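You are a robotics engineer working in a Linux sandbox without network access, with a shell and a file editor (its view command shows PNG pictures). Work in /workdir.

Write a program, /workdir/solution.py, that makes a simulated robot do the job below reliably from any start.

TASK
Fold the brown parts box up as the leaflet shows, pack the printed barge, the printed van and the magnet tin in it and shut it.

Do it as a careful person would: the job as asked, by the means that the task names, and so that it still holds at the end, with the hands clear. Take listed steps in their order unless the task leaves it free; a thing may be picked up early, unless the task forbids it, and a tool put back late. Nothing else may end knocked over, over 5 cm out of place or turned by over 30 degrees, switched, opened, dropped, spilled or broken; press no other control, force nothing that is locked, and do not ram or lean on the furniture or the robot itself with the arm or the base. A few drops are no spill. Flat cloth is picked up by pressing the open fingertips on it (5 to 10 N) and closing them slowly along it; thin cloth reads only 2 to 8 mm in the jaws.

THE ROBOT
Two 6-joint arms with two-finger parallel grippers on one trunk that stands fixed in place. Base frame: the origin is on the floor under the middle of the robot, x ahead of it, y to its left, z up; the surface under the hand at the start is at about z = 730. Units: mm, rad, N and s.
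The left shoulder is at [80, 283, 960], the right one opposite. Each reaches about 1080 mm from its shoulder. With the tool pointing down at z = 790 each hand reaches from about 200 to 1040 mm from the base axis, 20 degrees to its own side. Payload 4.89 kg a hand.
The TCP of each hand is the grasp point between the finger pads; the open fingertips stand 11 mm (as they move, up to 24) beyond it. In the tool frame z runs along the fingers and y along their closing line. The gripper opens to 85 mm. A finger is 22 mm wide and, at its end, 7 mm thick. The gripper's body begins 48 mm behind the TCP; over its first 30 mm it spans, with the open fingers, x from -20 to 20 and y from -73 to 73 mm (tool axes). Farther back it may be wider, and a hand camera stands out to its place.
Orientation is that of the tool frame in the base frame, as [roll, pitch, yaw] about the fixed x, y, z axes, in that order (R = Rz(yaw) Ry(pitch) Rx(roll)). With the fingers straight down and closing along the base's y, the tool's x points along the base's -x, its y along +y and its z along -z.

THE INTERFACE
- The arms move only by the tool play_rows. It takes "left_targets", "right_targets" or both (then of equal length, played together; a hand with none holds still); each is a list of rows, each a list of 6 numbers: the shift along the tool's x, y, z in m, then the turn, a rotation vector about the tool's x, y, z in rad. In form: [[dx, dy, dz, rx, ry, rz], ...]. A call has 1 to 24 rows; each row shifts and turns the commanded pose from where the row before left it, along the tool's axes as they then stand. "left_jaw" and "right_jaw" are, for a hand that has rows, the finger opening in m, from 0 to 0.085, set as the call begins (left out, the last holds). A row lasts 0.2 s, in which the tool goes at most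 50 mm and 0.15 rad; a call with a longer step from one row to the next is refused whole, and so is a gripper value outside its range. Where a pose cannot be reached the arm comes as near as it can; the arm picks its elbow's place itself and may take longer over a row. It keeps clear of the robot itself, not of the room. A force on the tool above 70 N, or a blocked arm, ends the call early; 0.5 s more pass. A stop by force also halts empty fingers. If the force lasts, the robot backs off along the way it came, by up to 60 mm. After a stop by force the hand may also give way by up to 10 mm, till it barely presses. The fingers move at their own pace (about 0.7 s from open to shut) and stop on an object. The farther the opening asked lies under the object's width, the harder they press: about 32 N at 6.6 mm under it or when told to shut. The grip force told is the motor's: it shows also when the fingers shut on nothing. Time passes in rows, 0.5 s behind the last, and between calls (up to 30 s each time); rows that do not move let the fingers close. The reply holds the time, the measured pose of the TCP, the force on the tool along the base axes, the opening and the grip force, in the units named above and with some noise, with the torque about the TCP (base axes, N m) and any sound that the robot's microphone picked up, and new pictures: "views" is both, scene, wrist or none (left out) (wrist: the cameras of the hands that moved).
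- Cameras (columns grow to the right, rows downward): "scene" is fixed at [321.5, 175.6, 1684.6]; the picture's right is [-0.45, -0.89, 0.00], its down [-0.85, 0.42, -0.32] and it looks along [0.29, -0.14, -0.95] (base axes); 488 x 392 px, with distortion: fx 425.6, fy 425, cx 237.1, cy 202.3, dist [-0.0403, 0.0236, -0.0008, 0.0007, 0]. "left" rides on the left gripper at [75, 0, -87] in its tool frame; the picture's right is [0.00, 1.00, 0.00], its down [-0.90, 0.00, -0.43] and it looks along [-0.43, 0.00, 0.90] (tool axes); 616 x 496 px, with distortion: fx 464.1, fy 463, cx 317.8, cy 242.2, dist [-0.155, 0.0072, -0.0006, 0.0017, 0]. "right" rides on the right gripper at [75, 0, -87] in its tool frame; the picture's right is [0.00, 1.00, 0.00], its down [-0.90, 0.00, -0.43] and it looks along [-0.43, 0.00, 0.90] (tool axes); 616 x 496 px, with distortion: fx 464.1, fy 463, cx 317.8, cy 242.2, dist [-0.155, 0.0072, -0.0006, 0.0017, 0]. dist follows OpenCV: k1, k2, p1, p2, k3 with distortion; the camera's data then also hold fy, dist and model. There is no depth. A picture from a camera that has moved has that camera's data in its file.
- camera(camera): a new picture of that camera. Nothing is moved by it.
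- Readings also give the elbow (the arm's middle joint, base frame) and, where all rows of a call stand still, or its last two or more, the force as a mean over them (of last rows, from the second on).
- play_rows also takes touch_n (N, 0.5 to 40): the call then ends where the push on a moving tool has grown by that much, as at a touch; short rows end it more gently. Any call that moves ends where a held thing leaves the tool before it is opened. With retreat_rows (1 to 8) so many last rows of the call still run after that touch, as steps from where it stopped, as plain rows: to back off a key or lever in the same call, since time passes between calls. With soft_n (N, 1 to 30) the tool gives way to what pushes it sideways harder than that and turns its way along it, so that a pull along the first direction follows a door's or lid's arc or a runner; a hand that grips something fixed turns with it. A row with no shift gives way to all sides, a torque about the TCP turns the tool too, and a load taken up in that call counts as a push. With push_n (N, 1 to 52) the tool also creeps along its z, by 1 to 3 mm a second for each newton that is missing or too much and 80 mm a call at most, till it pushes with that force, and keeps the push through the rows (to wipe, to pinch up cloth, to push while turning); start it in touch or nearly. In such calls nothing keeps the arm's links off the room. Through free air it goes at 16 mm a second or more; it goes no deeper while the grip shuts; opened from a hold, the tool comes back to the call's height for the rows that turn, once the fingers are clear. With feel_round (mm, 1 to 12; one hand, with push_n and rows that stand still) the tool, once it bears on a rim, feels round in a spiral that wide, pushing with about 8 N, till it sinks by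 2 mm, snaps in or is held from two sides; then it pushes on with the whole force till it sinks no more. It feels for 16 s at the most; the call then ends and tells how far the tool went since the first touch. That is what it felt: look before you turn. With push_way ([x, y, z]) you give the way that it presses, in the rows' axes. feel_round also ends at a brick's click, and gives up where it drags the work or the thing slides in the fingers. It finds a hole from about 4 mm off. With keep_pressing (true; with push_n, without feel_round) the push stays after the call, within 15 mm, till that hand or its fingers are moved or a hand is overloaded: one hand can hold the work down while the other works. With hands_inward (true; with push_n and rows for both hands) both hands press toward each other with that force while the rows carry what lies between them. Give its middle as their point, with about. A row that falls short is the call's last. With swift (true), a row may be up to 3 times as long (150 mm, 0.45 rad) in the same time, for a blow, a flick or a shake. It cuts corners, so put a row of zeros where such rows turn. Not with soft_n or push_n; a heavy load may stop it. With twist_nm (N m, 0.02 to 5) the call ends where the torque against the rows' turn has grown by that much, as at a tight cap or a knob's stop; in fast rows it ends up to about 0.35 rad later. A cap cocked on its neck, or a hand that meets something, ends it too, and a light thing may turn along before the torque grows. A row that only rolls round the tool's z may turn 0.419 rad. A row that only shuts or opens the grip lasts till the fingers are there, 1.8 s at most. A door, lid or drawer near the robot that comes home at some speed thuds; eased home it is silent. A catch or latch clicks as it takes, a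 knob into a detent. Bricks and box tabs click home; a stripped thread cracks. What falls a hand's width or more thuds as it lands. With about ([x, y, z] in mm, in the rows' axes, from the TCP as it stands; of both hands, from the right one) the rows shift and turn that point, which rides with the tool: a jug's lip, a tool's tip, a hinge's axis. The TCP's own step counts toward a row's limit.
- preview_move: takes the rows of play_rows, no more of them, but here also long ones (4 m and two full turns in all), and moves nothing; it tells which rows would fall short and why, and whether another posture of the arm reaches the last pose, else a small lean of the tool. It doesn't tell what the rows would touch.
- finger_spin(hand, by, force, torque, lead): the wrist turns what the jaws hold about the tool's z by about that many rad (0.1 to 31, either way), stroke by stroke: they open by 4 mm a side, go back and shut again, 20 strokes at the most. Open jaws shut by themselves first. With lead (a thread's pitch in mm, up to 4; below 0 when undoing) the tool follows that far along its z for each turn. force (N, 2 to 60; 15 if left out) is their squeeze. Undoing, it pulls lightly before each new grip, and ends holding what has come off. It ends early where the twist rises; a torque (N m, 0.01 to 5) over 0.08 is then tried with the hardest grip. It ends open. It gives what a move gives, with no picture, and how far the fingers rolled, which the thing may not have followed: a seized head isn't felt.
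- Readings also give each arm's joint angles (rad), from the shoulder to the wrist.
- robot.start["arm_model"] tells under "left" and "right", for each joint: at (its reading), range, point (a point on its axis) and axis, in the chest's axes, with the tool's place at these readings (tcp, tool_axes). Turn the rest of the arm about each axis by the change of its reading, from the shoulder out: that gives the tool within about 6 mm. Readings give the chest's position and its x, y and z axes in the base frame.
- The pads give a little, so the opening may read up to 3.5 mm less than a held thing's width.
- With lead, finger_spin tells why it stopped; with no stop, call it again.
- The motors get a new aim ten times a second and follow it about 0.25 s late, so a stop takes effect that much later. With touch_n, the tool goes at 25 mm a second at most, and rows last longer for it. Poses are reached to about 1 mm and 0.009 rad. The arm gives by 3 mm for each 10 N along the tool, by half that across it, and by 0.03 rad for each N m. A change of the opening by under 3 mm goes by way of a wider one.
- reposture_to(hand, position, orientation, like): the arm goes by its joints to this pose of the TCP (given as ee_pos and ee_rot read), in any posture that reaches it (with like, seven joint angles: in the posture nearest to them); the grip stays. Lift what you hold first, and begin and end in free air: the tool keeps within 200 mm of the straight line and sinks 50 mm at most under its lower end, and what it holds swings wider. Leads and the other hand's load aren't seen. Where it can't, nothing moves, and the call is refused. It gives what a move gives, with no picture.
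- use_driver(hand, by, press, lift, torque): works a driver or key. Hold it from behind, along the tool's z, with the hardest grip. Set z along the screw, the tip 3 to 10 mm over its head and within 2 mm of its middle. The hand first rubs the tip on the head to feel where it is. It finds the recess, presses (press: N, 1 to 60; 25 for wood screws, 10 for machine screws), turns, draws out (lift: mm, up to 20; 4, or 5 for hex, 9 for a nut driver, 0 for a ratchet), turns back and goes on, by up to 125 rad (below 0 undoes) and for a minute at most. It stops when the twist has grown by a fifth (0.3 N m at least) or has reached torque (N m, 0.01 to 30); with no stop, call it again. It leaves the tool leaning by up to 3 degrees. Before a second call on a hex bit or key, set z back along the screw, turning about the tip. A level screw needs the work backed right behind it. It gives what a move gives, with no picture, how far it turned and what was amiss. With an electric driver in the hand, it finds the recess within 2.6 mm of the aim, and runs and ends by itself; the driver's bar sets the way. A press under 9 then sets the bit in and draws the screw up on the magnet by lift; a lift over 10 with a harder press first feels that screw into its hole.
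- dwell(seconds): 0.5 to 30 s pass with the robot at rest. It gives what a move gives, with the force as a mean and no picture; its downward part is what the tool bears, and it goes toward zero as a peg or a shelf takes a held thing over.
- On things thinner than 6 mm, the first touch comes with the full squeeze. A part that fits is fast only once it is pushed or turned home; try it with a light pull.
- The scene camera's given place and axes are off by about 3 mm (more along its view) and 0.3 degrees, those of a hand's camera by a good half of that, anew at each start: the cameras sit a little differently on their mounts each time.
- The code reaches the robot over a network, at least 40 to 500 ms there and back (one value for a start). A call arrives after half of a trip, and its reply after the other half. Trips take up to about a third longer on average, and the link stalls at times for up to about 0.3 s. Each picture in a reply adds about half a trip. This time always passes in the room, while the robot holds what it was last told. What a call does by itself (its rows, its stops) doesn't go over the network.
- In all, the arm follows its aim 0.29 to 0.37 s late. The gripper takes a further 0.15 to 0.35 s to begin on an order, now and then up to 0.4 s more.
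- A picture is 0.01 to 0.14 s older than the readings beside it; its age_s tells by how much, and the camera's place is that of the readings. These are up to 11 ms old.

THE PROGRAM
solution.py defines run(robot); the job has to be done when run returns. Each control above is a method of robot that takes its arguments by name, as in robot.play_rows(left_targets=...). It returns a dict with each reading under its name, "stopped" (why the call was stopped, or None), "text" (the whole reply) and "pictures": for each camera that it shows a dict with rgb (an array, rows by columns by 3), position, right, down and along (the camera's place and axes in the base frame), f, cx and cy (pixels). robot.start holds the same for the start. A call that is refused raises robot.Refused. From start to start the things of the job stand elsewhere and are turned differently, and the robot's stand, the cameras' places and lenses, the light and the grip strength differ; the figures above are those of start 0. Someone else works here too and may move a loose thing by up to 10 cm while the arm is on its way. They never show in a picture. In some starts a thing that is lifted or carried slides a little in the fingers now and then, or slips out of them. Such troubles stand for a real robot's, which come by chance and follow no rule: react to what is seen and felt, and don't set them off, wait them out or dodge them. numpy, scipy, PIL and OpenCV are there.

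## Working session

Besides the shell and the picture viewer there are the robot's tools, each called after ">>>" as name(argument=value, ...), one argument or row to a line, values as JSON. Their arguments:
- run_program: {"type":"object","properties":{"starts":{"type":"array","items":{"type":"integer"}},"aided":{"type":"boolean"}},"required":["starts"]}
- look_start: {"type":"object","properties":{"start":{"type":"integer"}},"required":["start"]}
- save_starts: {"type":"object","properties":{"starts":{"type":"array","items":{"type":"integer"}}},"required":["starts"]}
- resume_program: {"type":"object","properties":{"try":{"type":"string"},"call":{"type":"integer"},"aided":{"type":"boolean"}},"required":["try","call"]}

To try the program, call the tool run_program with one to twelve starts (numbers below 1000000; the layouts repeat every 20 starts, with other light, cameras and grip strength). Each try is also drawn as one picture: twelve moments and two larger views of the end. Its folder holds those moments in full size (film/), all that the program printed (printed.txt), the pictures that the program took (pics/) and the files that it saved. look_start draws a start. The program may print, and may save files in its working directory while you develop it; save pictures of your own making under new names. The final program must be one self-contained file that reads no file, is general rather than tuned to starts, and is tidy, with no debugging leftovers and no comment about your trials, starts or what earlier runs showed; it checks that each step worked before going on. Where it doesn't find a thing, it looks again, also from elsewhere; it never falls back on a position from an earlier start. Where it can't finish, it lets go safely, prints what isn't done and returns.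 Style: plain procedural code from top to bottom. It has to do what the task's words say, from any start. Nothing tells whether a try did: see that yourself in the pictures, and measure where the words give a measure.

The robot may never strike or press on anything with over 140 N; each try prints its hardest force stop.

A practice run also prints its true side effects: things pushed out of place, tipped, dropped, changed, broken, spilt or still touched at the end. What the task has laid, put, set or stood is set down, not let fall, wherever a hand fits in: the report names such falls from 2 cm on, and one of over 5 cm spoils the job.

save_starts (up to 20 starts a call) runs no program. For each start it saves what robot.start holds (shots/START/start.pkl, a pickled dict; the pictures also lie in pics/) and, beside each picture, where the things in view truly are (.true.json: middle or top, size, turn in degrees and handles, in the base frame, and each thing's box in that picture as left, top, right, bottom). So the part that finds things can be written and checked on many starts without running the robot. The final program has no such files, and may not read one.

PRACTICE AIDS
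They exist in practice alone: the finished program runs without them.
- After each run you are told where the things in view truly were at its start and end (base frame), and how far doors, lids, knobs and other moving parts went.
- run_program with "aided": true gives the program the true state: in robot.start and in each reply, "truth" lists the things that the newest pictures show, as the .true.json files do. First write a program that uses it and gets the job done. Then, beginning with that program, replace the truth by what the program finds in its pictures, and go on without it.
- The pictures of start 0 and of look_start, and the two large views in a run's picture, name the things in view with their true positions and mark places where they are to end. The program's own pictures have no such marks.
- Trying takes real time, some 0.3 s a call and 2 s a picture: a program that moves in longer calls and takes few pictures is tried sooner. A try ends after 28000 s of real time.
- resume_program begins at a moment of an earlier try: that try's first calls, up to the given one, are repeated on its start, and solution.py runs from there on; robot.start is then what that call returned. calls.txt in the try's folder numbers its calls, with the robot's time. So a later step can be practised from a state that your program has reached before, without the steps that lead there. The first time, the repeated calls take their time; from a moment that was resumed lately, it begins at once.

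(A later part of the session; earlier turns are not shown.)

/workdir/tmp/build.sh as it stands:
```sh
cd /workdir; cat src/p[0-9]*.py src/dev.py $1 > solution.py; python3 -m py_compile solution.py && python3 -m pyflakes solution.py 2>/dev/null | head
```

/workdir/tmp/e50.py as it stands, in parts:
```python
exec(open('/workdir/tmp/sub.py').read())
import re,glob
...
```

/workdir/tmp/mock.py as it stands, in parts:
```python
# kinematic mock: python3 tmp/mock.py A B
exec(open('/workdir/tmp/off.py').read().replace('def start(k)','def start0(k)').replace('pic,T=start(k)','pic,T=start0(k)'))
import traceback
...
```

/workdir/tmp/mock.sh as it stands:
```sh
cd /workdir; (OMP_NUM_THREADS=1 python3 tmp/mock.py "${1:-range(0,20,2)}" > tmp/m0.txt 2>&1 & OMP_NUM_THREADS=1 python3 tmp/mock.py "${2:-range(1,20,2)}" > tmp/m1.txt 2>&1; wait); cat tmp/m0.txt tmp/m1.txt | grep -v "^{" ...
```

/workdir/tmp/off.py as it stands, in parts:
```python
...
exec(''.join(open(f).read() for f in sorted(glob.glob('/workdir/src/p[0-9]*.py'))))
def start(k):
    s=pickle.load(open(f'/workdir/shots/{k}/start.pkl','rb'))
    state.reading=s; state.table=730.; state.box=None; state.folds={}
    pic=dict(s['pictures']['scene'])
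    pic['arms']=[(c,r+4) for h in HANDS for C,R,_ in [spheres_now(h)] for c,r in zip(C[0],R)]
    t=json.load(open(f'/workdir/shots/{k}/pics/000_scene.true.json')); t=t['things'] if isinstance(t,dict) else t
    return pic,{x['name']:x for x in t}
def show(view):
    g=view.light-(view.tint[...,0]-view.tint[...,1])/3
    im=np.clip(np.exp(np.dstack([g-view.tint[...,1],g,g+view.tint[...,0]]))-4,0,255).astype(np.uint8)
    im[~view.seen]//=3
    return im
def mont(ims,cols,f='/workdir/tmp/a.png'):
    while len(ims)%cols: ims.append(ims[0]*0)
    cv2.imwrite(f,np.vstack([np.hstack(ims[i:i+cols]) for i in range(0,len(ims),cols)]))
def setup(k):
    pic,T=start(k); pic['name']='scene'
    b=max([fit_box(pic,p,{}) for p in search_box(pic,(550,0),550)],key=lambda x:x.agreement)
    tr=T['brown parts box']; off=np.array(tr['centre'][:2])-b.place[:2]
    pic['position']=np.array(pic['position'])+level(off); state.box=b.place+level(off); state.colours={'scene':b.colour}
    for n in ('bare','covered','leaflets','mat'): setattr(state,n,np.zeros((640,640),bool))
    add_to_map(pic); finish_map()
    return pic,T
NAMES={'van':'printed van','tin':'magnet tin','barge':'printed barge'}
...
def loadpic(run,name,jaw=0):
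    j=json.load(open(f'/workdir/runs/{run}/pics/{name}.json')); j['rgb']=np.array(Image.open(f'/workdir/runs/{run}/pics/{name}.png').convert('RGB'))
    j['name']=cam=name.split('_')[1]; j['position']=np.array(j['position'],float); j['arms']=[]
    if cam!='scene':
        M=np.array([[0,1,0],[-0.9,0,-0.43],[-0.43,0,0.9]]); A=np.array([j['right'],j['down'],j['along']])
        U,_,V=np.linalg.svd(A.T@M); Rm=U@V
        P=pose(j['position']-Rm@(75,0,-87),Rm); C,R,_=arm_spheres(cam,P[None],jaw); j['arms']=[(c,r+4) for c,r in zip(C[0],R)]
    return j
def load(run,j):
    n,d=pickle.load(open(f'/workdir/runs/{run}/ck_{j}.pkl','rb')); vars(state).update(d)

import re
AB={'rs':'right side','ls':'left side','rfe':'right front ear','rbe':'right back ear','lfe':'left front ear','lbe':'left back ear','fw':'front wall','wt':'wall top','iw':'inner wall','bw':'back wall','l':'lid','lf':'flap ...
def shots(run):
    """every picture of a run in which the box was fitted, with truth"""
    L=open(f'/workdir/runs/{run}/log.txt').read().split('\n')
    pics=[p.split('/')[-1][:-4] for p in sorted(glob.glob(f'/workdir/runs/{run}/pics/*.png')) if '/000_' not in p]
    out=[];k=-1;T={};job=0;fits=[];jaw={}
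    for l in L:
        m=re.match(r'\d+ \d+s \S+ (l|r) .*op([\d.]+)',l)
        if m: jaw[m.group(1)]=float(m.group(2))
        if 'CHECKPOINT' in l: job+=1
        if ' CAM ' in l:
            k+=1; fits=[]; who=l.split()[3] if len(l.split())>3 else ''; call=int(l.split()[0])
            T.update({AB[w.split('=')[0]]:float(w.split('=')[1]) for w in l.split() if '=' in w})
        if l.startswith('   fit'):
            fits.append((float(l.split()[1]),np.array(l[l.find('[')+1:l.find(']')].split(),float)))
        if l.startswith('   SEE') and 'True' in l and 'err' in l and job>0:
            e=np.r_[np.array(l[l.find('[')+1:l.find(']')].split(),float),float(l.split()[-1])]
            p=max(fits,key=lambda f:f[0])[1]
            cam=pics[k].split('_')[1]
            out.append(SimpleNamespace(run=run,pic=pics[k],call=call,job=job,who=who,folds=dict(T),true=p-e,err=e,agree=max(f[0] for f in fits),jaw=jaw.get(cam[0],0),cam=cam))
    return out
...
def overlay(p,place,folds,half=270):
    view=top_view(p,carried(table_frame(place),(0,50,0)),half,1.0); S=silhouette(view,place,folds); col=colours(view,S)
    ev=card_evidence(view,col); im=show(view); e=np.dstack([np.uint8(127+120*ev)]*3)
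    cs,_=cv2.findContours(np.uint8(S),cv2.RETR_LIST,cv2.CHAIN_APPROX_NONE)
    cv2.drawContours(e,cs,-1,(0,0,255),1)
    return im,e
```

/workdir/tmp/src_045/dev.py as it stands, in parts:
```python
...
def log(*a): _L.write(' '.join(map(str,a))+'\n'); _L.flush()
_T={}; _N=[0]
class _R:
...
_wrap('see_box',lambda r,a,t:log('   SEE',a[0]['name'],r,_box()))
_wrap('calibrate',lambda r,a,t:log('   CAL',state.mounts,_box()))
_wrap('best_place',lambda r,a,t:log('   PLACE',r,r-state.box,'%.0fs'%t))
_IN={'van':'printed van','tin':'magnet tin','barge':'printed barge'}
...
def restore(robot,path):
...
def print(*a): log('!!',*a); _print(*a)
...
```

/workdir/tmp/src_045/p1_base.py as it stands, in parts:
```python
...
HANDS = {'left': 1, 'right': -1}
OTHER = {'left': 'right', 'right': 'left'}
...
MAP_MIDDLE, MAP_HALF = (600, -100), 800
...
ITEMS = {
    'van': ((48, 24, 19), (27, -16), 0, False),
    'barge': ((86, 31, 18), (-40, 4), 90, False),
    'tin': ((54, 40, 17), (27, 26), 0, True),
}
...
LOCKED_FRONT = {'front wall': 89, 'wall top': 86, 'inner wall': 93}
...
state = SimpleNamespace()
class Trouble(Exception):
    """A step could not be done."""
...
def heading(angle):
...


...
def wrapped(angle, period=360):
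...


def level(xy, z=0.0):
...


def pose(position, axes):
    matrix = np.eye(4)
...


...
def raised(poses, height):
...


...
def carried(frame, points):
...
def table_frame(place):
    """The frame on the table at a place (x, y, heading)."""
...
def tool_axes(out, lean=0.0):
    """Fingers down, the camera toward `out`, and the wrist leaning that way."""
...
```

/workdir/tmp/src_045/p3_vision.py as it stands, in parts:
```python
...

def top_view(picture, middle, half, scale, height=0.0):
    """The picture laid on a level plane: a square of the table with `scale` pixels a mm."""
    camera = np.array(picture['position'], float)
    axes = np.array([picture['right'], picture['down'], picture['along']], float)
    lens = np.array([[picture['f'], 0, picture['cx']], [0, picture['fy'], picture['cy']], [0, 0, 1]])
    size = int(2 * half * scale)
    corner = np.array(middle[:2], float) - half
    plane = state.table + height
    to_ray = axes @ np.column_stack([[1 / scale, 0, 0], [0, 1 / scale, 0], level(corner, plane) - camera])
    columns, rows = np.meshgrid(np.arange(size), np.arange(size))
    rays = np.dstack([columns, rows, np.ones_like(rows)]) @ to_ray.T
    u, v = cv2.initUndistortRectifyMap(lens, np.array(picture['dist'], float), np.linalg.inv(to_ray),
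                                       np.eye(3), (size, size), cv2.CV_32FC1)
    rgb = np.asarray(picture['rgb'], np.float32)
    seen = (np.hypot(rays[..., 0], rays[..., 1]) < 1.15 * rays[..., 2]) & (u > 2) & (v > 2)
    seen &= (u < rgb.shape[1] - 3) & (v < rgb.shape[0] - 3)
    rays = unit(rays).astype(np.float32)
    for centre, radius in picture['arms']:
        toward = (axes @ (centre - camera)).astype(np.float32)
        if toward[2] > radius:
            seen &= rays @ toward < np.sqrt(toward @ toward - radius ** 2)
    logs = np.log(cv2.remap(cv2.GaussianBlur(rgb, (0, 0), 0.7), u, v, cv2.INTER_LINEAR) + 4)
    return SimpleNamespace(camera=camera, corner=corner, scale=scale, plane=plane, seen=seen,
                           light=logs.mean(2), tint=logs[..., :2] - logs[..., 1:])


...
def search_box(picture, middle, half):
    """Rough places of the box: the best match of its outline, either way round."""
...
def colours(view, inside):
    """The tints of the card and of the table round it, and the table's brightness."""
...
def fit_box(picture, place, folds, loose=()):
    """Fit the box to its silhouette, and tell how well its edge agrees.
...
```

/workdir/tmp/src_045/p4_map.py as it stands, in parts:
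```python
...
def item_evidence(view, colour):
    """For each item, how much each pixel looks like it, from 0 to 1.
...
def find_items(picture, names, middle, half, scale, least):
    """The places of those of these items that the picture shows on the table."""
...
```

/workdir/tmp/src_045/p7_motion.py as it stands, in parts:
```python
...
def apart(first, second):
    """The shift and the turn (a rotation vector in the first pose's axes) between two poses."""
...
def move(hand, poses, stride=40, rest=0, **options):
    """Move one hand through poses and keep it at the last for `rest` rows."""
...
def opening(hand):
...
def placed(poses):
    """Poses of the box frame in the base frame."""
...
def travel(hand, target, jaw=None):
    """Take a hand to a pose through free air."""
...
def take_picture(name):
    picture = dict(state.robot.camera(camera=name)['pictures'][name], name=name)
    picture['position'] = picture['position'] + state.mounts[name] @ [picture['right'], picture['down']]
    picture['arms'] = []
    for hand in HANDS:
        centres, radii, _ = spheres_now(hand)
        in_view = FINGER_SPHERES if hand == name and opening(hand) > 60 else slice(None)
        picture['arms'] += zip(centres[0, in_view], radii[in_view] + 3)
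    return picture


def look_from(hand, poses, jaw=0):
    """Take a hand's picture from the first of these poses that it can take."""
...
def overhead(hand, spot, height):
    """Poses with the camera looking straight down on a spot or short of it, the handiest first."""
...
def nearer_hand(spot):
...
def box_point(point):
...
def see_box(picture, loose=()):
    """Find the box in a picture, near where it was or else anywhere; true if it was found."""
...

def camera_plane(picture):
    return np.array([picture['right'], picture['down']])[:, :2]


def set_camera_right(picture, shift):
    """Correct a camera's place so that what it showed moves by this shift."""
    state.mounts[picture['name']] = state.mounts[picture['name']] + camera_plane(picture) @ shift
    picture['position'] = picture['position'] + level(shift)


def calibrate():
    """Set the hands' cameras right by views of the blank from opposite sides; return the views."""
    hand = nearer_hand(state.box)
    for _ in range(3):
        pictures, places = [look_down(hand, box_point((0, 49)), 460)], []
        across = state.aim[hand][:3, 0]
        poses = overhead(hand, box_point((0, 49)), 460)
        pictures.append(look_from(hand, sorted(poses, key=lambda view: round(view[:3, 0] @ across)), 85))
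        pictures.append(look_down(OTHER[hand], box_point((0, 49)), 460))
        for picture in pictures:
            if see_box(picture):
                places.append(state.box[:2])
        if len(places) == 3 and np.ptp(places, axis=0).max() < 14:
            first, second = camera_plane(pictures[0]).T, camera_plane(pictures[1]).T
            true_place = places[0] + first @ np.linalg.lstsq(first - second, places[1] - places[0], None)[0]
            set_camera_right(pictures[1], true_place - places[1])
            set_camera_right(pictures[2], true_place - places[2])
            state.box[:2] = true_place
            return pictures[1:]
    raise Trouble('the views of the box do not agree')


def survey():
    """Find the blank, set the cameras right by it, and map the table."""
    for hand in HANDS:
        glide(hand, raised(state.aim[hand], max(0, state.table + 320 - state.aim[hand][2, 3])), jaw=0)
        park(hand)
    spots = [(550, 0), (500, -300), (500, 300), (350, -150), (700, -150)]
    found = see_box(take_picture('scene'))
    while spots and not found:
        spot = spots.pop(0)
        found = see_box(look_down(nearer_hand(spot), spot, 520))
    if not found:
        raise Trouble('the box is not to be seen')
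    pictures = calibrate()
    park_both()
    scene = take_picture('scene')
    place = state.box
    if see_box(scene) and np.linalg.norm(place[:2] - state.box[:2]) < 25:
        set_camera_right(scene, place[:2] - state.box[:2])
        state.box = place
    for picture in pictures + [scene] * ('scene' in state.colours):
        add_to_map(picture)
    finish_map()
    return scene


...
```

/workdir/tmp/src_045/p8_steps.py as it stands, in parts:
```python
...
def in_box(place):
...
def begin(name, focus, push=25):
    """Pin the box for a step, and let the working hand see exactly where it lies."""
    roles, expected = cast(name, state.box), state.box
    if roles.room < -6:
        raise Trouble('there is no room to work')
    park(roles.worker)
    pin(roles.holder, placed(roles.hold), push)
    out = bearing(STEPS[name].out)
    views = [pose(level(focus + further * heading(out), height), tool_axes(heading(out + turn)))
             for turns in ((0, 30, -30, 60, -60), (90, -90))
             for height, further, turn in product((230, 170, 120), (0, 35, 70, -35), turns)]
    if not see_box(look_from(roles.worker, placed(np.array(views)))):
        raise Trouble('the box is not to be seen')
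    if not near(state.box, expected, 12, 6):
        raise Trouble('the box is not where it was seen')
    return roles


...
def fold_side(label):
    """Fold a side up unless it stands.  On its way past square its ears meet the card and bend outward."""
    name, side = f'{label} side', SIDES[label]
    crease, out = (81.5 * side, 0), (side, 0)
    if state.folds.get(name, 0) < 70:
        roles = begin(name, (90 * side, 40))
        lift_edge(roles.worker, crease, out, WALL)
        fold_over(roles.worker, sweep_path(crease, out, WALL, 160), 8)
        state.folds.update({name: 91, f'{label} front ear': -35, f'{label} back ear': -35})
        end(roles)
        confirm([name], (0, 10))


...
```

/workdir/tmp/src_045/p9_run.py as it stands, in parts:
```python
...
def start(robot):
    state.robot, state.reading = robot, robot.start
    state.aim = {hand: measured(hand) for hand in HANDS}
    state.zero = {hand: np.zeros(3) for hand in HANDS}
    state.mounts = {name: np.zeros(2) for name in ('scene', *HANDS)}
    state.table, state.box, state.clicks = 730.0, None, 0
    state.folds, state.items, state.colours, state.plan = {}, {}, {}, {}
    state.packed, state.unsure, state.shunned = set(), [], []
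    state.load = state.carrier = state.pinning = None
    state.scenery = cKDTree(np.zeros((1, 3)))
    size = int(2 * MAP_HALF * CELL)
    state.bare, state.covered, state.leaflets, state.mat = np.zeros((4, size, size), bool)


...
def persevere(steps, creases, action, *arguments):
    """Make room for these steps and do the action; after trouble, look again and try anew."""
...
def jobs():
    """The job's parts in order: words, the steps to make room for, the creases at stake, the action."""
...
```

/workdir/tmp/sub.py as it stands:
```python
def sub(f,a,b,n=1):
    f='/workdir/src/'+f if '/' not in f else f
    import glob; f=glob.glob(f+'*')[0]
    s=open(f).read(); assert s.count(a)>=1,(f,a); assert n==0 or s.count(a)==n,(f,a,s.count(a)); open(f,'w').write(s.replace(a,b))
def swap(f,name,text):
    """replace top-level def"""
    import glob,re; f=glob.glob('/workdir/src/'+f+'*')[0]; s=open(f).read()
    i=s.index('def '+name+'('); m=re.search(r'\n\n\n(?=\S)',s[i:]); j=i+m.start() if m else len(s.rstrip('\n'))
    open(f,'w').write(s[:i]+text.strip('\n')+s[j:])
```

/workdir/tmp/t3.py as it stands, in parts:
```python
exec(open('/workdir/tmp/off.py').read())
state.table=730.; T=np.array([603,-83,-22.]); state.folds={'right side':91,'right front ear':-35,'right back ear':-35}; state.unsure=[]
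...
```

```bash
cd /workdir; python3 - <<'E'
exec(open('/workdir/tmp/sub.py').read())
sub('p7',"""    picture['position'] = picture['position'] + state.mounts[name] @ [picture['right'], picture['down']]
""","""    picture['position'] = picture['position'] + state.mounts[name] @ camera_axes(picture)
""")
sub('p3',"""def top_view(picture""","""def camera_axes(picture):
    return np.array([picture['right'], picture['down'], picture['along']], float)


def top_view(picture""")
sub('p3',"""    camera = np.array(picture['position'], float)
    axes = np.array([picture['right'], picture['down'], picture['along']], float)
""","""    camera, axes = np.array(picture['position'], float), camera_axes(picture)
""")
sub('p7','''def camera_plane(picture):
    return np.array([picture['right'], picture['down']])[:, :2]


''','')
swap('p7','set_camera_right','''
def set_camera_right(picture, shift):
    """Correct a camera's place by this shift, in this picture and in all later ones."""
    state.mounts[picture['name']] = state.mounts[picture['name']] + camera_axes(picture) @ shift
    picture['position'] = picture['position'] + shift


def true_to_size(picture):
    """Correct a camera's place along its view, so that the flat blank shows at its true size."""
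    shifts = np.arange(-14, 15, 2)[:, None] * camera_axes(picture)[2]
    fits = np.array([fit_box(dict(picture, position=picture['position'] + shift), state.box, {}).agreement
                     for shift in shifts])
    if fits.max() > 0.7:
        set_camera_right(picture, np.average(shifts, 0, np.maximum(fits - fits.max() + 0.1, 0)))
    return picture
''')
swap('p7','calibrate','''
def calibrate():
    """Set the hands' cameras right by views of the blank from opposite sides; return the views."""
    hand = nearer_hand(state.box)
    for _ in range(3):
        pictures = [true_to_size(look_down(hand, box_point((0, 49)), 460))]
        across = state.aim[hand][:3, 0]
        poses = sorted(overhead(hand, box_point((0, 49)), 460), key=lambda view: round(view[:3, 0] @ across))
        pictures.append(true_to_size(look_from(hand, poses, 85)))
        pictures.append(true_to_size(look_down(OTHER[hand], box_point((0, 49)), 460)))
        places = [state.box[:2] for picture in pictures if see_box(picture)]
        if len(places) == 3 and np.ptp(places, axis=0).max() < 14:
            first, second = (camera_axes(picture)[:2, :2].T for picture in pictures[:2])
            true_place = places[0] + first @ np.linalg.lstsq(first - second, places[1] - places[0], None)[0]
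            set_camera_right(pictures[1], level(true_place - places[1]))
            set_camera_right(pictures[2], level(true_place - places[2]))
            state.box[:2] = true_place
            return pictures[1:]
    raise Trouble('the views of the box do not agree')
''')
sub('p7',"set_camera_right(scene, place[:2] - state.box[:2])","set_camera_right(scene, level(place - state.box))")
sub('p9',"np.zeros(2) for name in ('scene'","np.zeros(3) for name in ('scene'")
E
cat > tmp/t4.py <<'E'
exec(open('/workdir/tmp/off.py').read())
for run in sys.argv[1:]:
    S=[s for s in shots(run) if s.cam!='scene' and s.job<8]
    load(run,'j0'); box0=state.box.copy(); old=dict(state.mounts); state.unsure=[]
    names=[p.split('/')[-1][:-4] for p in sorted(glob.glob(f'/workdir/runs/{run}/pics/*.png')) if '/000_' not in p and 'scene' not in p][:3]
    state.mounts={n:np.zeros(3) for n in old}; state.folds={}
    it=iter(names)
    def nxt(*a):
        p=loadpic(run,next(it),85); p['position']=p['position']+state.mounts[p['name']]@camera_axes(p); return p
    look_down=look_from=nxt; overhead=lambda *a:[]
    try: calibrate()
    except Exception as e: print(run,'skip',repr(e)); continue
    new=dict(state.mounts); E={0:[],1:[]}
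    for s in S:
        f={k:v for k,v in s.folds.items() if abs(v)>3}
        if 'begin' not in s.who or any(k in f for k in('back wall','lid','flap')): continue
        for k in('right wing','left wing'):
            f.pop(k,None)
        if s.job>=5: continue
        for i,m in enumerate((np.r_[old[s.cam],0],new[s.cam])):
            p=loadpic(run,s.pic,0); p['position']=p['position']+m@camera_axes(p)
            if s.job>=2: f.update({'right side':91,'right front ear':89,'right back ear':89})
            if s.job>=3: f.update({'left side':91,'left front ear':89,'left back ear':89})
            if s.job>=4: f.update(LOCKED_FRONT)
            r=fit_box(p,s.true+(1,1,0.3),f); E[i].append((*(r.place-s.true),r.agreement))
    e0,e1=(np.array(E[i]) for i in (0,1))
    print(run,'along %.1f %.1f'%(new['left'][2],new['right'][2]),len(e0),*['| rms %.1f max %.1f agree>%.2f'%(np.sqrt((e[:,:2]**2).sum(1).mean()),np.hypot(e[:,0],e[:,1]).max(),e[:,3].min()) for e in (e0,e1)],flush=True)
E
ls -d runs/044* runs/039* | xargs -n1 basename | OMP_NUM_THREADS=1 xargs -P2 -n12 python3 tmp/t4.py
```

```text
044_start21 along -3.7 -0.3 5 | rms 2.0 max 2.6 agree>0.77 | rms 2.0 max 2.6 agree>0.91
039_start21 along -3.4 -0.4 6 | rms 1.9 max 2.3 agree>0.81 | rms 1.8 max 2.3 agree>0.88
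044_start22 along -0.6 -3.6 6 | rms 2.0 max 3.2 agree>0.74 | rms 1.9 max 2.9 agree>0.79
039_start25 along 1.8 -0.9 4 | rms 0.9 max 1.0 agree>0.92 | rms 1.1 max 1.8 agree>0.93
044_start25 along 1.4 -1.0 4 | rms 1.4 max 1.7 agree>0.92 | rms 1.6 max 2.3 agree>0.92
039_start26 along -2.1 -2.4 4 | rms 2.1 max 2.5 agree>0.79 | rms 1.7 max 2.0 agree>0.90
044_start26 along -2.2 -2.3 4 | rms 1.9 max 2.1 agree>0.78 | rms 1.9 max 2.1 agree>0.89
039_start28 along -1.3 1.3 6 | rms 1.9 max 3.1 agree>0.83 | rms 1.9 max 2.5 agree>0.87
044_start27 along -5.4 -2.4 5 | rms 2.6 max 3.5 agree>0.90 | rms 2.5 max 3.0 agree>0.88
039_start30 along -0.0 -2.9 4 | rms 2.2 max 2.8 agree>0.91 | rms 2.6 max 3.6 agree>0.88
044_start28 along -1.6 0.7 5 | rms 1.7 max 2.7 agree>0.82 | rms 1.8 max 2.7 agree>0.82
039_start31 along -6.1 -2.7 5 | rms 2.9 max 3.8 agree>0.84 | rms 2.8 max 3.6 agree>0.91
044_start29 along -4.4 -1.6 4 | rms 1.8 max 2.9 agree>0.85 | rms 2.2 max 3.3 agree>0.90
039_start32 along -6.9 -0.7 4 | rms 2.7 max 3.4 agree>0.88 | rms 2.2 max 2.5 agree>0.83
044_start30 along 0.1 -3.2 4 | rms 2.6 max 4.0 agree>0.91 | rms 2.7 max 3.8 agree>0.84
039_start33 along -2.0 -1.3 4 | rms 1.0 max 1.2 agree>0.86 | rms 0.8 max 1.1 agree>0.88
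044_start33 along -1.9 -1.6 7 | rms 1.6 max 2.5 agree>0.87 | rms 1.4 max 2.2 agree>0.89
039_start37 along -1.2 -1.3 5 | rms 1.8 max 2.9 agree>0.88 | rms 2.0 max 2.4 agree>0.87
044_start34 along -3.1 -2.2 4 | rms 1.5 max 1.8 agree>0.87 | rms 1.0 max 1.1 agree>0.92
039_start38 along -3.2 -0.3 6 | rms 1.6 max 2.5 agree>0.83 | rms 1.8 max 3.2 agree>0.89
044_start38 along -3.4 -0.4 5 | rms 1.9 max 2.5 agree>0.89 | rms 2.0 max 3.3 agree>0.92
039_start39 along -2.3 -3.5 1 | rms 0.8 max 0.8 agree>0.93 | rms 0.4 max 0.4 agree>0.94
044_start39 along -2.0 -3.6 4 | rms 1.8 max 3.0 agree>0.85 | rms 1.3 max 2.0 agree>0.91
039_start4 along -2.3 -7.0 4 | rms 2.1 max 2.4 agree>0.74 | rms 1.4 max 1.9 agree>0.88
```

```bash
cd /workdir; python3 - <<'E'
exec(open('/workdir/tmp/sub.py').read())
sub('p8',"""    views = [pose(level(focus + further * heading(out), height), tool_axes(heading(out + turn)))
""","""    views = [placed(pose(level(focus + further * heading(out), height), tool_axes(heading(out + turn))))
""")
sub('p8',"""    if not see_box(look_from(roles.worker, placed(np.array(views)))):
        raise Trouble('the box is not to be seen')
""","""    for _ in range(3):
        if see_box(look_from(roles.worker, views)):
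            break
        views = [view for view in views if np.linalg.norm(apart(state.aim[roles.worker], view)[0]) > 50]
    else:
        raise Trouble('the box is not to be seen')
""")
E
for s in 41 45 51; do echo $s; ls runs/045_start$s/pics/*.png | xargs -n1 basename | sed 's/.png//' | tr '\n' ' '; echo; done; python3 - <<'E'
import cv2,numpy as np,glob
ims=[]
for s in (41,45,51):
    f=sorted(glob.glob(f'/workdir/runs/045_start{s}/pics/*.png'))
    k=[i for i,x in enumerate(f) if 'scene' in x][-1]
    for x in (f[k-1],f[k],f[k+2]):
        i=cv2.resize(cv2.imread(x),(400,322)); cv2.putText(i,str(s)+' '+x.split('/')[-1][:-4],(4,16),0,0.5,(0,0,255),1); ims.append(i)
cv2.imwrite('/workdir/tmp/a.png',np.vstack([np.hstack(ims[i:i+3]) for i in range(0,len(ims),3)]))
E
```

```text
41
000_left 000_right 000_scene 006_scene 009_right 013_right 019_left 022_scene 030_right 060_right 068_left 096_right 105_right 128_right 135_left 158_right 166_right 205_right 213_right 221_right 244_right 251_left 274_right 281_left 299_right 305_left 329_right 331_right 343_right 346_left 358_right 360_right 369_scene 371_right 373_right 384_right 391_left 411_right 
45
000_left 000_right 000_scene 007_scene 010_left 014_left 021_right 025_scene 033_right 062_left 065_left 078_left 087_left 113_left 120_right 144_left 152_left 175_left 182_right 220_left 228_left 235_right 258_left 265_left 288_left 297_left 312_left 320_left 342_left 346_right 359_left 362_left 371_scene 373_left 375_left 385_left 389_right 400_left 408_left 428_left 
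51
000_left 000_right 000_scene 007_scene 010_left 014_left 021_right 025_scene 034_left 043_right 071_left 080_left 107_left 114_right 138_left 146_left 153_scene 155_left 163_left 186_left 193_right 231_left 239_left 245_right 269_left 277_left 299_left 307_left 323_left 331_left 353_left 356_right 366_scene 368_left 372_right 386_left 388_left 398_left 403_right 413_right 425_left 432_left 452_left 
```

View /workdir/tmp/a.png

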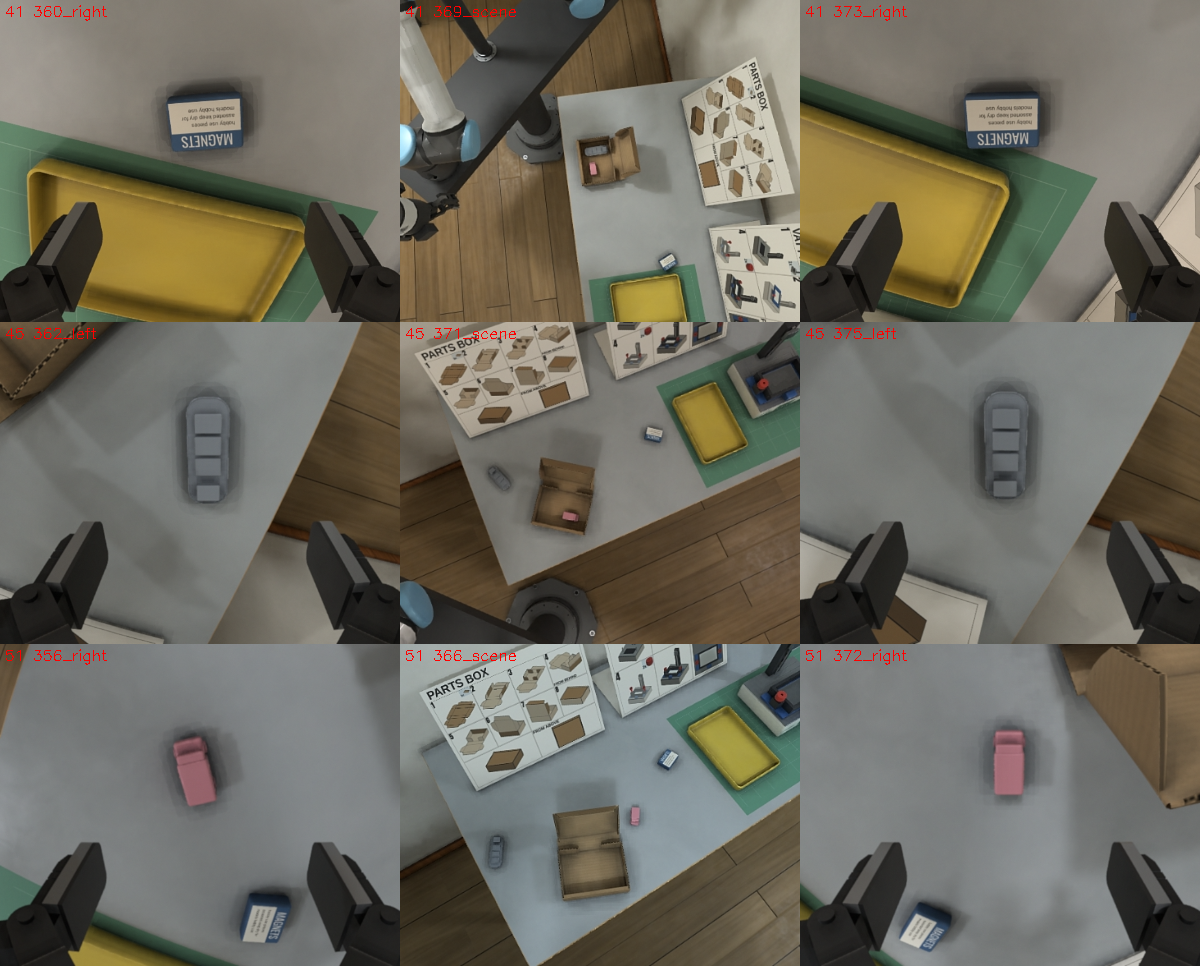

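```bash
cd /workdir; cat > tmp/t5.py <<'E'
exec(open('/workdir/tmp/off.py').read())
def cal(run,box):
    global look_down,look_from,overhead
    state.table=730.; state.box=np.array(box,float); state.unsure=[]; state.packed=set(); state.colours={}; state.aim={h:np.eye(4) for h in HANDS}
    names=[p.split('/')[-1][:-4] for p in sorted(glob.glob(f'/workdir/runs/{run}/pics/*.png')) if '/000_' not in p and 'scene' not in p][:3]
    state.mounts={n:np.zeros(3) for n in ('left','right')}; state.folds={}
    it=iter(names)
    look_down=look_from=lambda *a:get(run,next(it),85); overhead=lambda *a:[]
    calibrate(); print(run,state.mounts,state.box-box)
def get(run,name,jaw):
    p=loadpic(run,name,jaw); p['position']=p['position']+state.mounts[p['name']]@camera_axes(p); return p
if __name__=='__main__':
  cal('045_start46',(600,-71,-22))
  f={'right side':91,'right front ear':-35,'right back ear':-35}
  r=fit_box(get('045_start46','078_left',0),np.array([603,-83,-22.]),f); print(r.agreement,r.place)
  cal('045_start51',(629,71,-70))
  f={'right side':91,'right front ear':89,'right back ear':89,'left side':91,'left front ear':-35,'left back ear':-35}
  state.folds=f; ims=[]
  for n,j in (('138_left',85),('146_left',0),('163_left',0)):
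    p=get('045_start51',n,j); ok=see_box(p); r=fit_box(p,state.box,f); print(n,ok,r.agreement,r.place); ims+=[cv2.resize(x,(400,400)) for x in overlay(p,r.place,f)]
  mont([ims[i] for i in (0,2,4,1,3,5)],3)
E
python3 tmp/t5.py
```

```text
045_start46 {'left': array([-0.1, -3.7, -8.4]), 'right': array([ 2.7, -0.4, -0.9])} [-0.8  0.3  0.1]
0.95064515 [601.1 -82.3 -21.6]
045_start51 {'left': array([ 0.5, -2.8, -8.5]), 'right': array([-0.7,  1.1, -2. ])} [ 1.   0.1 -0.2]
138_left True 0.8536072 [619.5  54.7 -68.8]
146_left True 0.7921795 [621.1  54.  291.5]
163_left True 0.8105593 [620.9  54.3 291.5]
```

View /workdir/tmp/a.png

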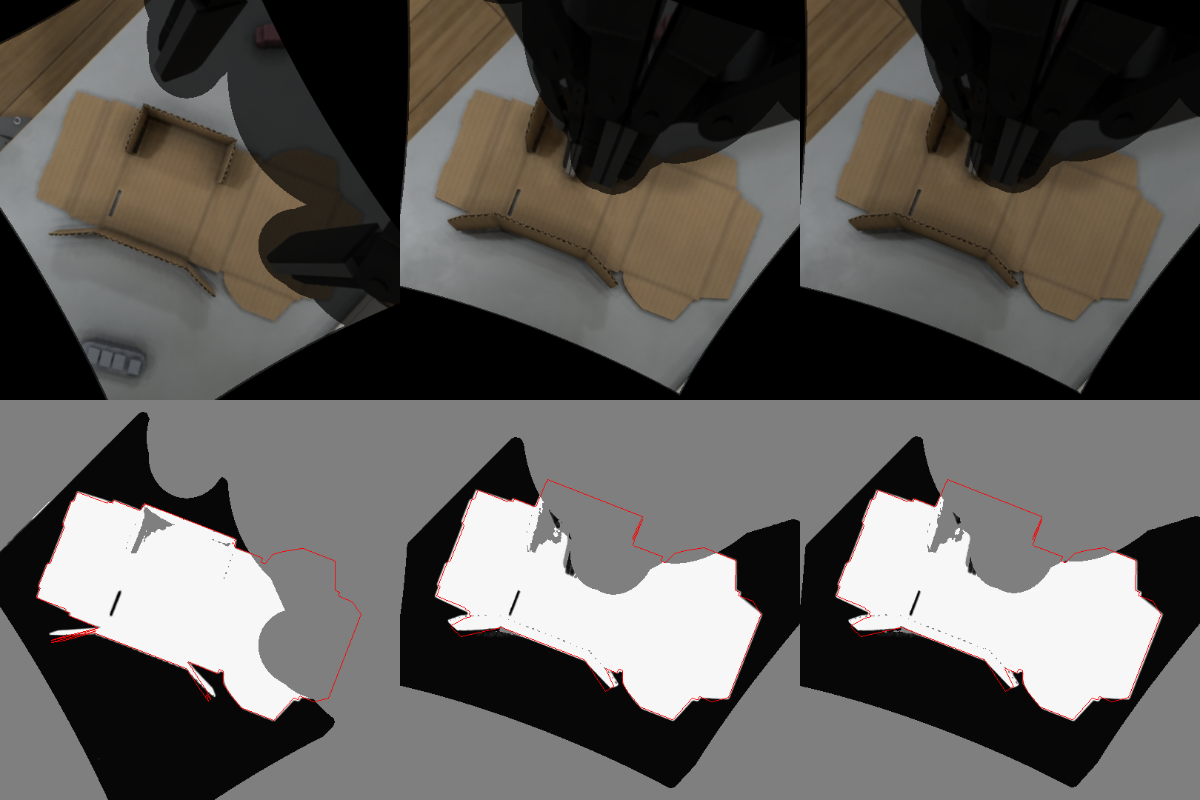

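```bash
cd /workdir; sed -i "s/front ear': -35, f'{label} back ear': -35/front ear': -30, f'{label} back ear': -30/" src/p8_steps.py; cat > tmp/ends.py <<'E'
import cv2,numpy as np,glob,sys
ims=[]
for d in sorted(glob.glob(f'/workdir/runs/{sys.argv[1]}_start*'),key=lambda d:int(d.split('start')[1])):
    if 'shut.' not in open(d+'/printed.txt').read() and len(sys.argv)<3: continue
    f=[x for x in sorted(glob.glob(d+'/pics/*.png')) if 'scene' not in x]
    k=int(sys.argv[2]) if len(sys.argv)>2 else -3
    for x in (f[k],f[-1]):
        i=cv2.imread(x)[30:400,110:510]; i=cv2.resize(i,(216,200),interpolation=cv2.INTER_AREA); i=np.uint8(np.clip(i*1.35,0,255)); cv2.putText(i,d.split('start')[1],(4,16),0,0.6,(0,0,255),2); ims.append(i)
while len(ims)%6: ims.append(ims[0]*0)
cv2.imwrite('/workdir/tmp/a.png',np.vstack([np.hstack(ims[i:i+6]) for i in range(0,len(ims),6)]))
E
python3 tmp/ends.py 045
```

```text
(no output)
```

View /workdir/tmp/a.png

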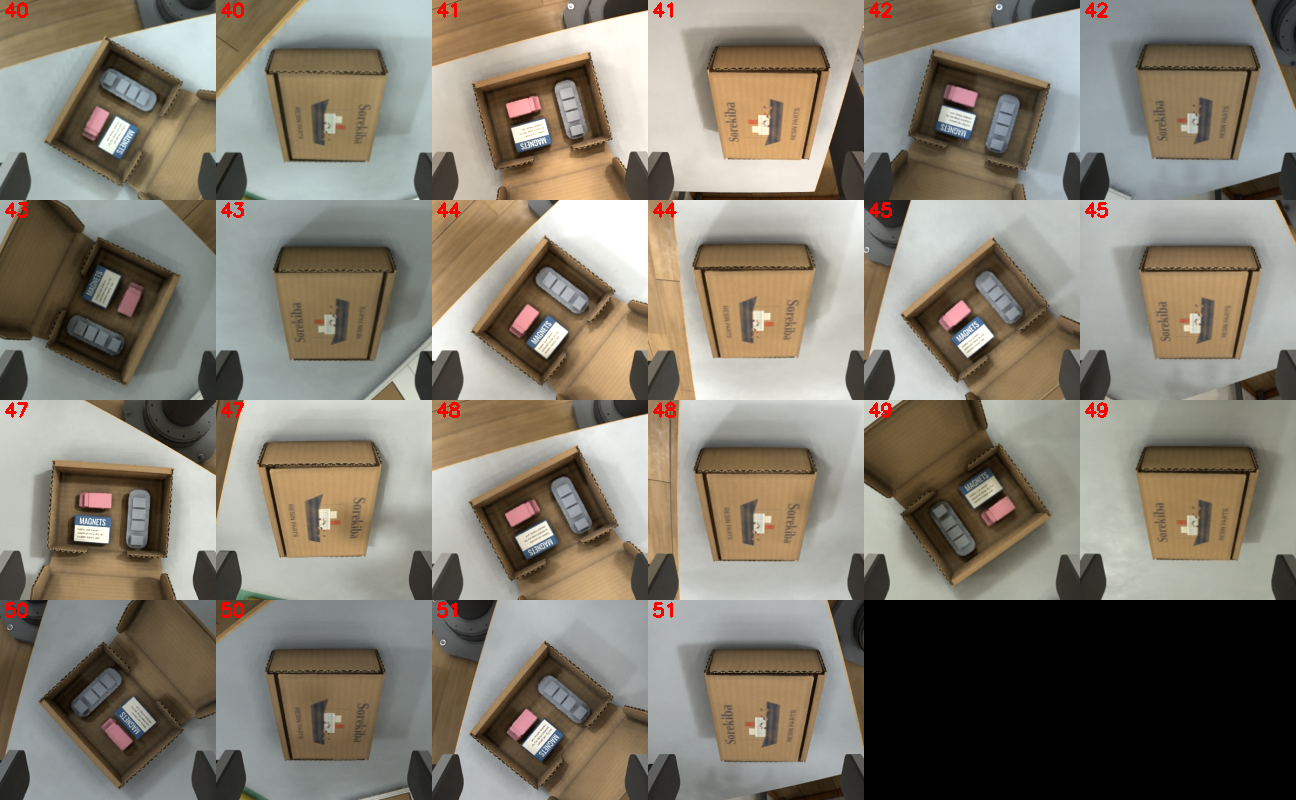

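>>> save_starts(
  starts=[100,101,102,103,104,105,106,107,108,109,110,111,112,113,114,115,116,117,118,119],
)

```text
shots/100: start.pkl, pics/000_scene.true.json, pics/000_right.true.json, pics/000_left.true.json
shots/101: start.pkl, pics/000_scene.true.json, pics/000_right.true.json, pics/000_left.true.json
shots/102: start.pkl, pics/000_scene.true.json, pics/000_right.true.json, pics/000_left.true.json
shots/103: start.pkl, pics/000_scene.true.json, pics/000_right.true.json, pics/000_left.true.json
shots/104: start.pkl, pics/000_scene.true.json, pics/000_right.true.json, pics/000_left.true.json
shots/105: start.pkl, pics/000_scene.true.json, pics/000_right.true.json, pics/000_left.true.json
shots/106: start.pkl, pics/000_scene.true.json, pics/000_right.true.json, pics/000_left.true.json
shots/107: start.pkl, pics/000_scene.true.json, pics/000_right.true.json, pics/000_left.true.json
shots/108: start.pkl, pics/000_scene.true.json, pics/000_right.true.json, pics/000_left.true.json
shots/109: start.pkl, pics/000_scene.true.json, pics/000_right.true.json, pics/000_left.true.json
shots/110: start.pkl, pics/000_scene.true.json, pics/000_right.true.json, pics/000_left.true.json
shots/111: start.pkl, pics/000_scene.true.json, pics/000_right.true.json, pics/000_left.true.json
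shots/112: start.pkl, pics/000_scene.true.json, pics/000_right.true.json, pics/000_left.true.json
shots/113: start.pkl, pics/000_scene.true.json, pics/000_right.true.json, pics/000_left.true.json
shots/114: start.pkl, pics/000_scene.true.json, pics/000_right.true.json, pics/000_left.true.json
shots/115: start.pkl, pics/000_scene.true.json, pics/000_right.true.json, pics/000_left.true.json
shots/116: start.pkl, pics/000_scene.true.json, pics/000_right.true.json, pics/000_left.true.json
shots/117: start.pkl, pics/000_scene.true.json, pics/000_right.true.json, pics/000_left.true.json
shots/118: start.pkl, pics/000_scene.true.json, pics/000_right.true.json, pics/000_left.true.json
shots/119: start.pkl, pics/000_scene.true.json, pics/000_right.true.json, pics/000_left.true.json
```

>>> save_starts(
  starts=[120,121,122,123,124,125,126,127,128,129,130,131,132,133,134,135,136,137,138,139],
)

```text
shots/120: start.pkl, pics/000_scene.true.json, pics/000_right.true.json, pics/000_left.true.json
shots/121: start.pkl, pics/000_scene.true.json, pics/000_right.true.json, pics/000_left.true.json
shots/122: start.pkl, pics/000_scene.true.json, pics/000_right.true.json, pics/000_left.true.json
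shots/123: start.pkl, pics/000_scene.true.json, pics/000_right.true.json, pics/000_left.true.json
shots/124: start.pkl, pics/000_scene.true.json, pics/000_right.true.json, pics/000_left.true.json
shots/125: start.pkl, pics/000_scene.true.json, pics/000_right.true.json, pics/000_left.true.json
shots/126: start.pkl, pics/000_scene.true.json, pics/000_right.true.json, pics/000_left.true.json
shots/127: start.pkl, pics/000_scene.true.json, pics/000_right.true.json, pics/000_left.true.json
shots/128: start.pkl, pics/000_scene.true.json, pics/000_right.true.json, pics/000_left.true.json
shots/129: start.pkl, pics/000_scene.true.json, pics/000_right.true.json, pics/000_left.true.json
shots/130: start.pkl, pics/000_scene.true.json, pics/000_right.true.json, pics/000_left.true.json
shots/131: start.pkl, pics/000_scene.true.json, pics/000_right.true.json, pics/000_left.true.json
shots/132: start.pkl, pics/000_scene.true.json, pics/000_right.true.json, pics/000_left.true.json
shots/133: start.pkl, pics/000_scene.true.json, pics/000_right.true.json, pics/000_left.true.json
shots/134: start.pkl, pics/000_scene.true.json, pics/000_right.true.json, pics/000_left.true.json
shots/135: start.pkl, pics/000_scene.true.json, pics/000_right.true.json, pics/000_left.true.json
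shots/136: start.pkl, pics/000_scene.true.json, pics/000_right.true.json, pics/000_left.true.json
shots/137: start.pkl, pics/000_scene.true.json, pics/000_right.true.json, pics/000_left.true.json
shots/138: start.pkl, pics/000_scene.true.json, pics/000_right.true.json, pics/000_left.true.json
shots/139: start.pkl, pics/000_scene.true.json, pics/000_right.true.json, pics/000_left.true.json
```

>>> save_starts(
  starts=[140,141,142,143,144,145,146,147,148,149,150,151,152,153,154,155,156,157,158,159],
)

```text
shots/140: start.pkl, pics/000_scene.true.json, pics/000_right.true.json, pics/000_left.true.json
shots/141: start.pkl, pics/000_scene.true.json, pics/000_right.true.json, pics/000_left.true.json
shots/142: start.pkl, pics/000_scene.true.json, pics/000_right.true.json, pics/000_left.true.json
shots/143: start.pkl, pics/000_scene.true.json, pics/000_right.true.json, pics/000_left.true.json
shots/144: start.pkl, pics/000_scene.true.json, pics/000_right.true.json, pics/000_left.true.json
shots/145: start.pkl, pics/000_scene.true.json, pics/000_right.true.json, pics/000_left.true.json
shots/146: start.pkl, pics/000_scene.true.json, pics/000_right.true.json, pics/000_left.true.json
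shots/147: start.pkl, pics/000_scene.true.json, pics/000_right.true.json, pics/000_left.true.json
shots/148: start.pkl, pics/000_scene.true.json, pics/000_right.true.json, pics/000_left.true.json
shots/149: start.pkl, pics/000_scene.true.json, pics/000_right.true.json, pics/000_left.true.json
shots/150: start.pkl, pics/000_scene.true.json, pics/000_right.true.json, pics/000_left.true.json
shots/151: start.pkl, pics/000_scene.true.json, pics/000_right.true.json, pics/000_left.true.json
shots/152: start.pkl, pics/000_scene.true.json, pics/000_right.true.json, pics/000_left.true.json
shots/153: start.pkl, pics/000_scene.true.json, pics/000_right.true.json, pics/000_left.true.json
shots/154: start.pkl, pics/000_scene.true.json, pics/000_right.true.json, pics/000_left.true.json
shots/155: start.pkl, pics/000_scene.true.json, pics/000_right.true.json, pics/000_left.true.json
shots/156: start.pkl, pics/000_scene.true.json, pics/000_right.true.json, pics/000_left.true.json
shots/157: start.pkl, pics/000_scene.true.json, pics/000_right.true.json, pics/000_left.true.json
shots/158: start.pkl, pics/000_scene.true.json, pics/000_right.true.json, pics/000_left.true.json
shots/159: start.pkl, pics/000_scene.true.json, pics/000_right.true.json, pics/000_left.true.json
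```

```bash
cd /workdir; cat > tmp/t6.py <<'E'
exec(open('/workdir/tmp/off.py').read().replace('def start(k)','def start0(k)').replace('pic,T=start(k)','pic,T=start0(k)'))
for k in eval(sys.argv[1]):
    try:
        pic,T=start0(k); pic['name']='scene'
        fits=[fit_box(pic,p,{}) for p in search_box(pic,MAP_MIDDLE,550)]; b=max(fits,key=lambda x:x.agreement)
        tr=T['brown parts box']; e=np.hypot(*(np.array(tr['centre'][:2])-b.place[:2])); ea=wrapped(b.place[2]-tr['yaw'])
        msg=[]
        if b.agreement<0.6 or e>12 or abs(ea)>3: msg.append('BOX %.2f/%.2f e%.0f a%.0f'%(b.agreement,min(f.agreement for f in fits),e,ea))
        pic,T=setup(k); sc=[]
        for n in ITEMS:
            best=None
            for least in (0.9,0.8,0.7,0.62,0.5,0.4):
                f=find_items(pic,[n],state.box,620,0.5,least)
                if f: best=least; break
            t=T.get(NAMES[n])
            if not f: 
                if t: msg.append(n+' missed')
            else:
                tt=t or TRUE[k%20].get(n) if 0 else t
                d=np.hypot(*(f[n][:2]-t['centre'][:2])) if t else -1
                if best<0.62 and t: msg.append('%s weak %.2f d%.0f'%(n,best,d))
                elif best>=0.62 and (d>12 or d<0): msg.append('%s FALSE? %.2f d%.0f %s'%(n,best,d,f[n]))
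        if msg: print(k,*msg,flush=True)
    except Exception as ex: print(k,'EXC',repr(ex))
E
time (OMP_NUM_THREADS=1 python3 tmp/t6.py "range(100,130)" > tmp/m0.txt & OMP_NUM_THREADS=1 python3 tmp/t6.py "range(130,160)" > tmp/m1.txt; wait); cat tmp/m0.txt tmp/m1.txt
```

```text
102 BOX 0.79/0.26 e13 a0
123 tin weak 0.50 d7
125 van missed
131 barge weak 0.50 d7
135 van missed
137 BOX 0.83/0.28 e12 a-0
146 BOX 0.59/0.25 e6 a-0
real	4m18.625s
user	8m5.192s
sys	0m2.973s
```

```bash
cd /workdir; cat > tmp/t7.py <<'E'
exec(open('/workdir/tmp/off.py').read().replace('def start(k)','def start0(k)').replace('pic,T=start(k)','pic,T=start0(k)'))
ims=[];e=[]
for k,n in ((125,'van'),(135,'van'),(123,'tin'),(131,'barge')):
    pic,T=setup(k); v=top_view(pic,T[NAMES[n]]['centre'],140,1.0,11); ims.append(show(v)); ev=item_evidence(v,state.colours['scene'])[n]; e.append(np.dstack([np.uint8(np.clip(ev*1.0,0,1)*255)]*3))
mont(ims+e,4)
E
python3 tmp/t7.py
```

```text
(no output)
```

View /workdir/tmp/a.png

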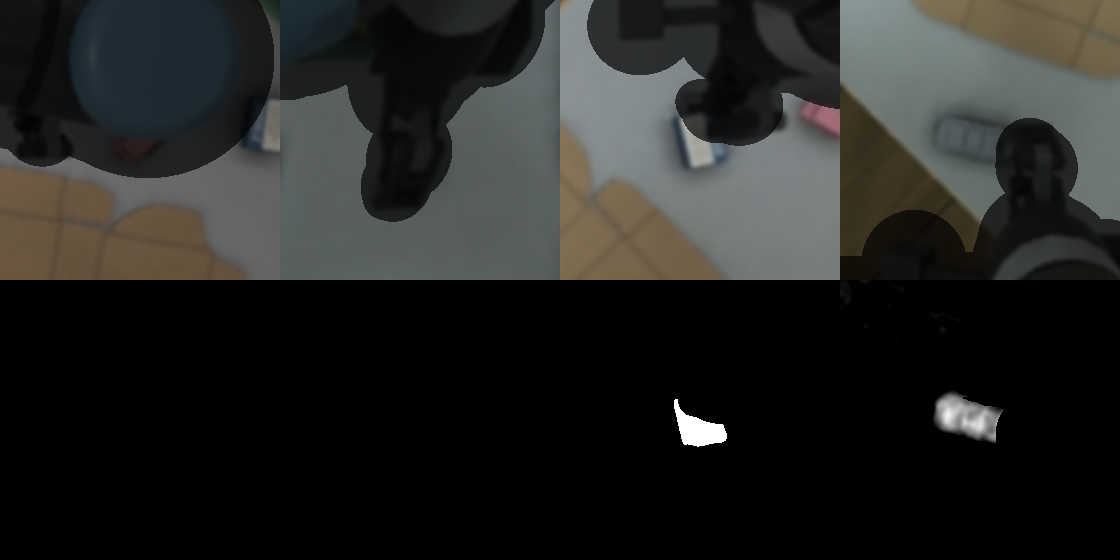

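```bash
cd /workdir; time sh tmp/mock.sh "range(100,120)" "range(120,140)" | sed -E "s/'(pin<press_wall_top|leave_inner_wall<fold_front)': \(-[3-6], '[^']*'\),? ?//g" | cut -c1-200 | grep -v -E "^[0-9]+ ok .*\{\} [0-9]+s$"; grep -c " ok " tmp/m0.txt tmp/m1.txt
```

```text
114 ok 1066s 350 calls ['slide[-15. -15.   0.]', 'slide[-60. -60.  40.]', 'van[-90. -30.]'] {'retreat<withdraw': (-10, 'r reach spin134 at [832. -51. 909.] tin'), 'retreat<travel': (-9, 'r reach spin1
128 ok 1035s 336 calls ['slide[ 0.  0. 20.]', 'slide[-30. -30.   0.]'] {'retreat<withdraw': (-7, 'r reach spin147 at [744.  65. 909.] tin'), 'retreat<travel': (-6, 'r reach spin142 at [667.  30. 981.]
137 ok 1057s 343 calls ['slide[30. 45.  0.]', 'van[ 45. -30.]', 'slide[-15.   0.   0.]'] {'retreat<withdraw': (-8, 'r reach spin122 at [770.  81. 909.] van')} 42s
tmp/m0.txt:20
tmp/m1.txt:20
real	5m14.955s
user	9m35.960s
sys	0m1.237s
```

```bash
cd /workdir; grep "CHECKPOINT j7" runs/044_start34/log.txt; cat > dev/drop_t.py <<'E'
TRIES=4
DROPS=__D__
_sd=set_down
def set_down(name,carry,goal):
    if DROPS.get(name) and in_box(goal):
        x,y,a=DROPS[name].pop(0); hand=carry.hand
        g=np.array([*box_point((x,y))[:2],goal[2]+a]); travel(hand,raised(table_frame(g)@carry.grip,67))
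        move(hand,state.aim[hand],rest=4,jaw=opening(hand)+12); state.load=None; move(hand,state.aim[hand],rest=4,jaw=0); state.load=name
        raise Trouble('DROPPED %s at %s'%(name,(x,y,a)))
    return _sd(name,carry,goal)
_tp=take_picture
def take_picture(n):
    p=_tp(n)
    if 'inspect' in [f.name for f in _tb.extract_stack()]:
        B=np.linalg.inv(table_frame(state.box))
        log('   TRUE',*['%s %s %.0f'%(k,carried(B,_T[v]['centre']),wrapped(_T[v]['yaw']-state.box[2],180)) for k,v in _IN.items() if v in _T])
    return p
def run(robot):
    robot=_R(robot); restore(robot,'/workdir/runs/044_start34/ck_j7.pkl'); state.mounts={k:np.r_[v,-2.] for k,v in state.mounts.items()}
    try:
        for job in jobs()[10:__L__]: persevere(*job[1:])
    except Exception: log(_tb.format_exc()[-400:])
E
cat > dev/drop.sh <<'E'
cd /workdir; python3 - "$1" "${2:-13}" <<'F'
import sys; open('dev/drop.py','w').write(open('dev/drop_t.py').read().replace('__D__',sys.argv[1]).replace('__L__',sys.argv[2]))
F
sh tmp/build.sh dev/drop.py
E
sh dev/drop.sh "{'van':[(76,0,0),(88,0,0)],'barge':[(-76,0,0)],'tin':[(27,-12,0)]}"
```

```text
== CHECKPOINT j7 call 279
```

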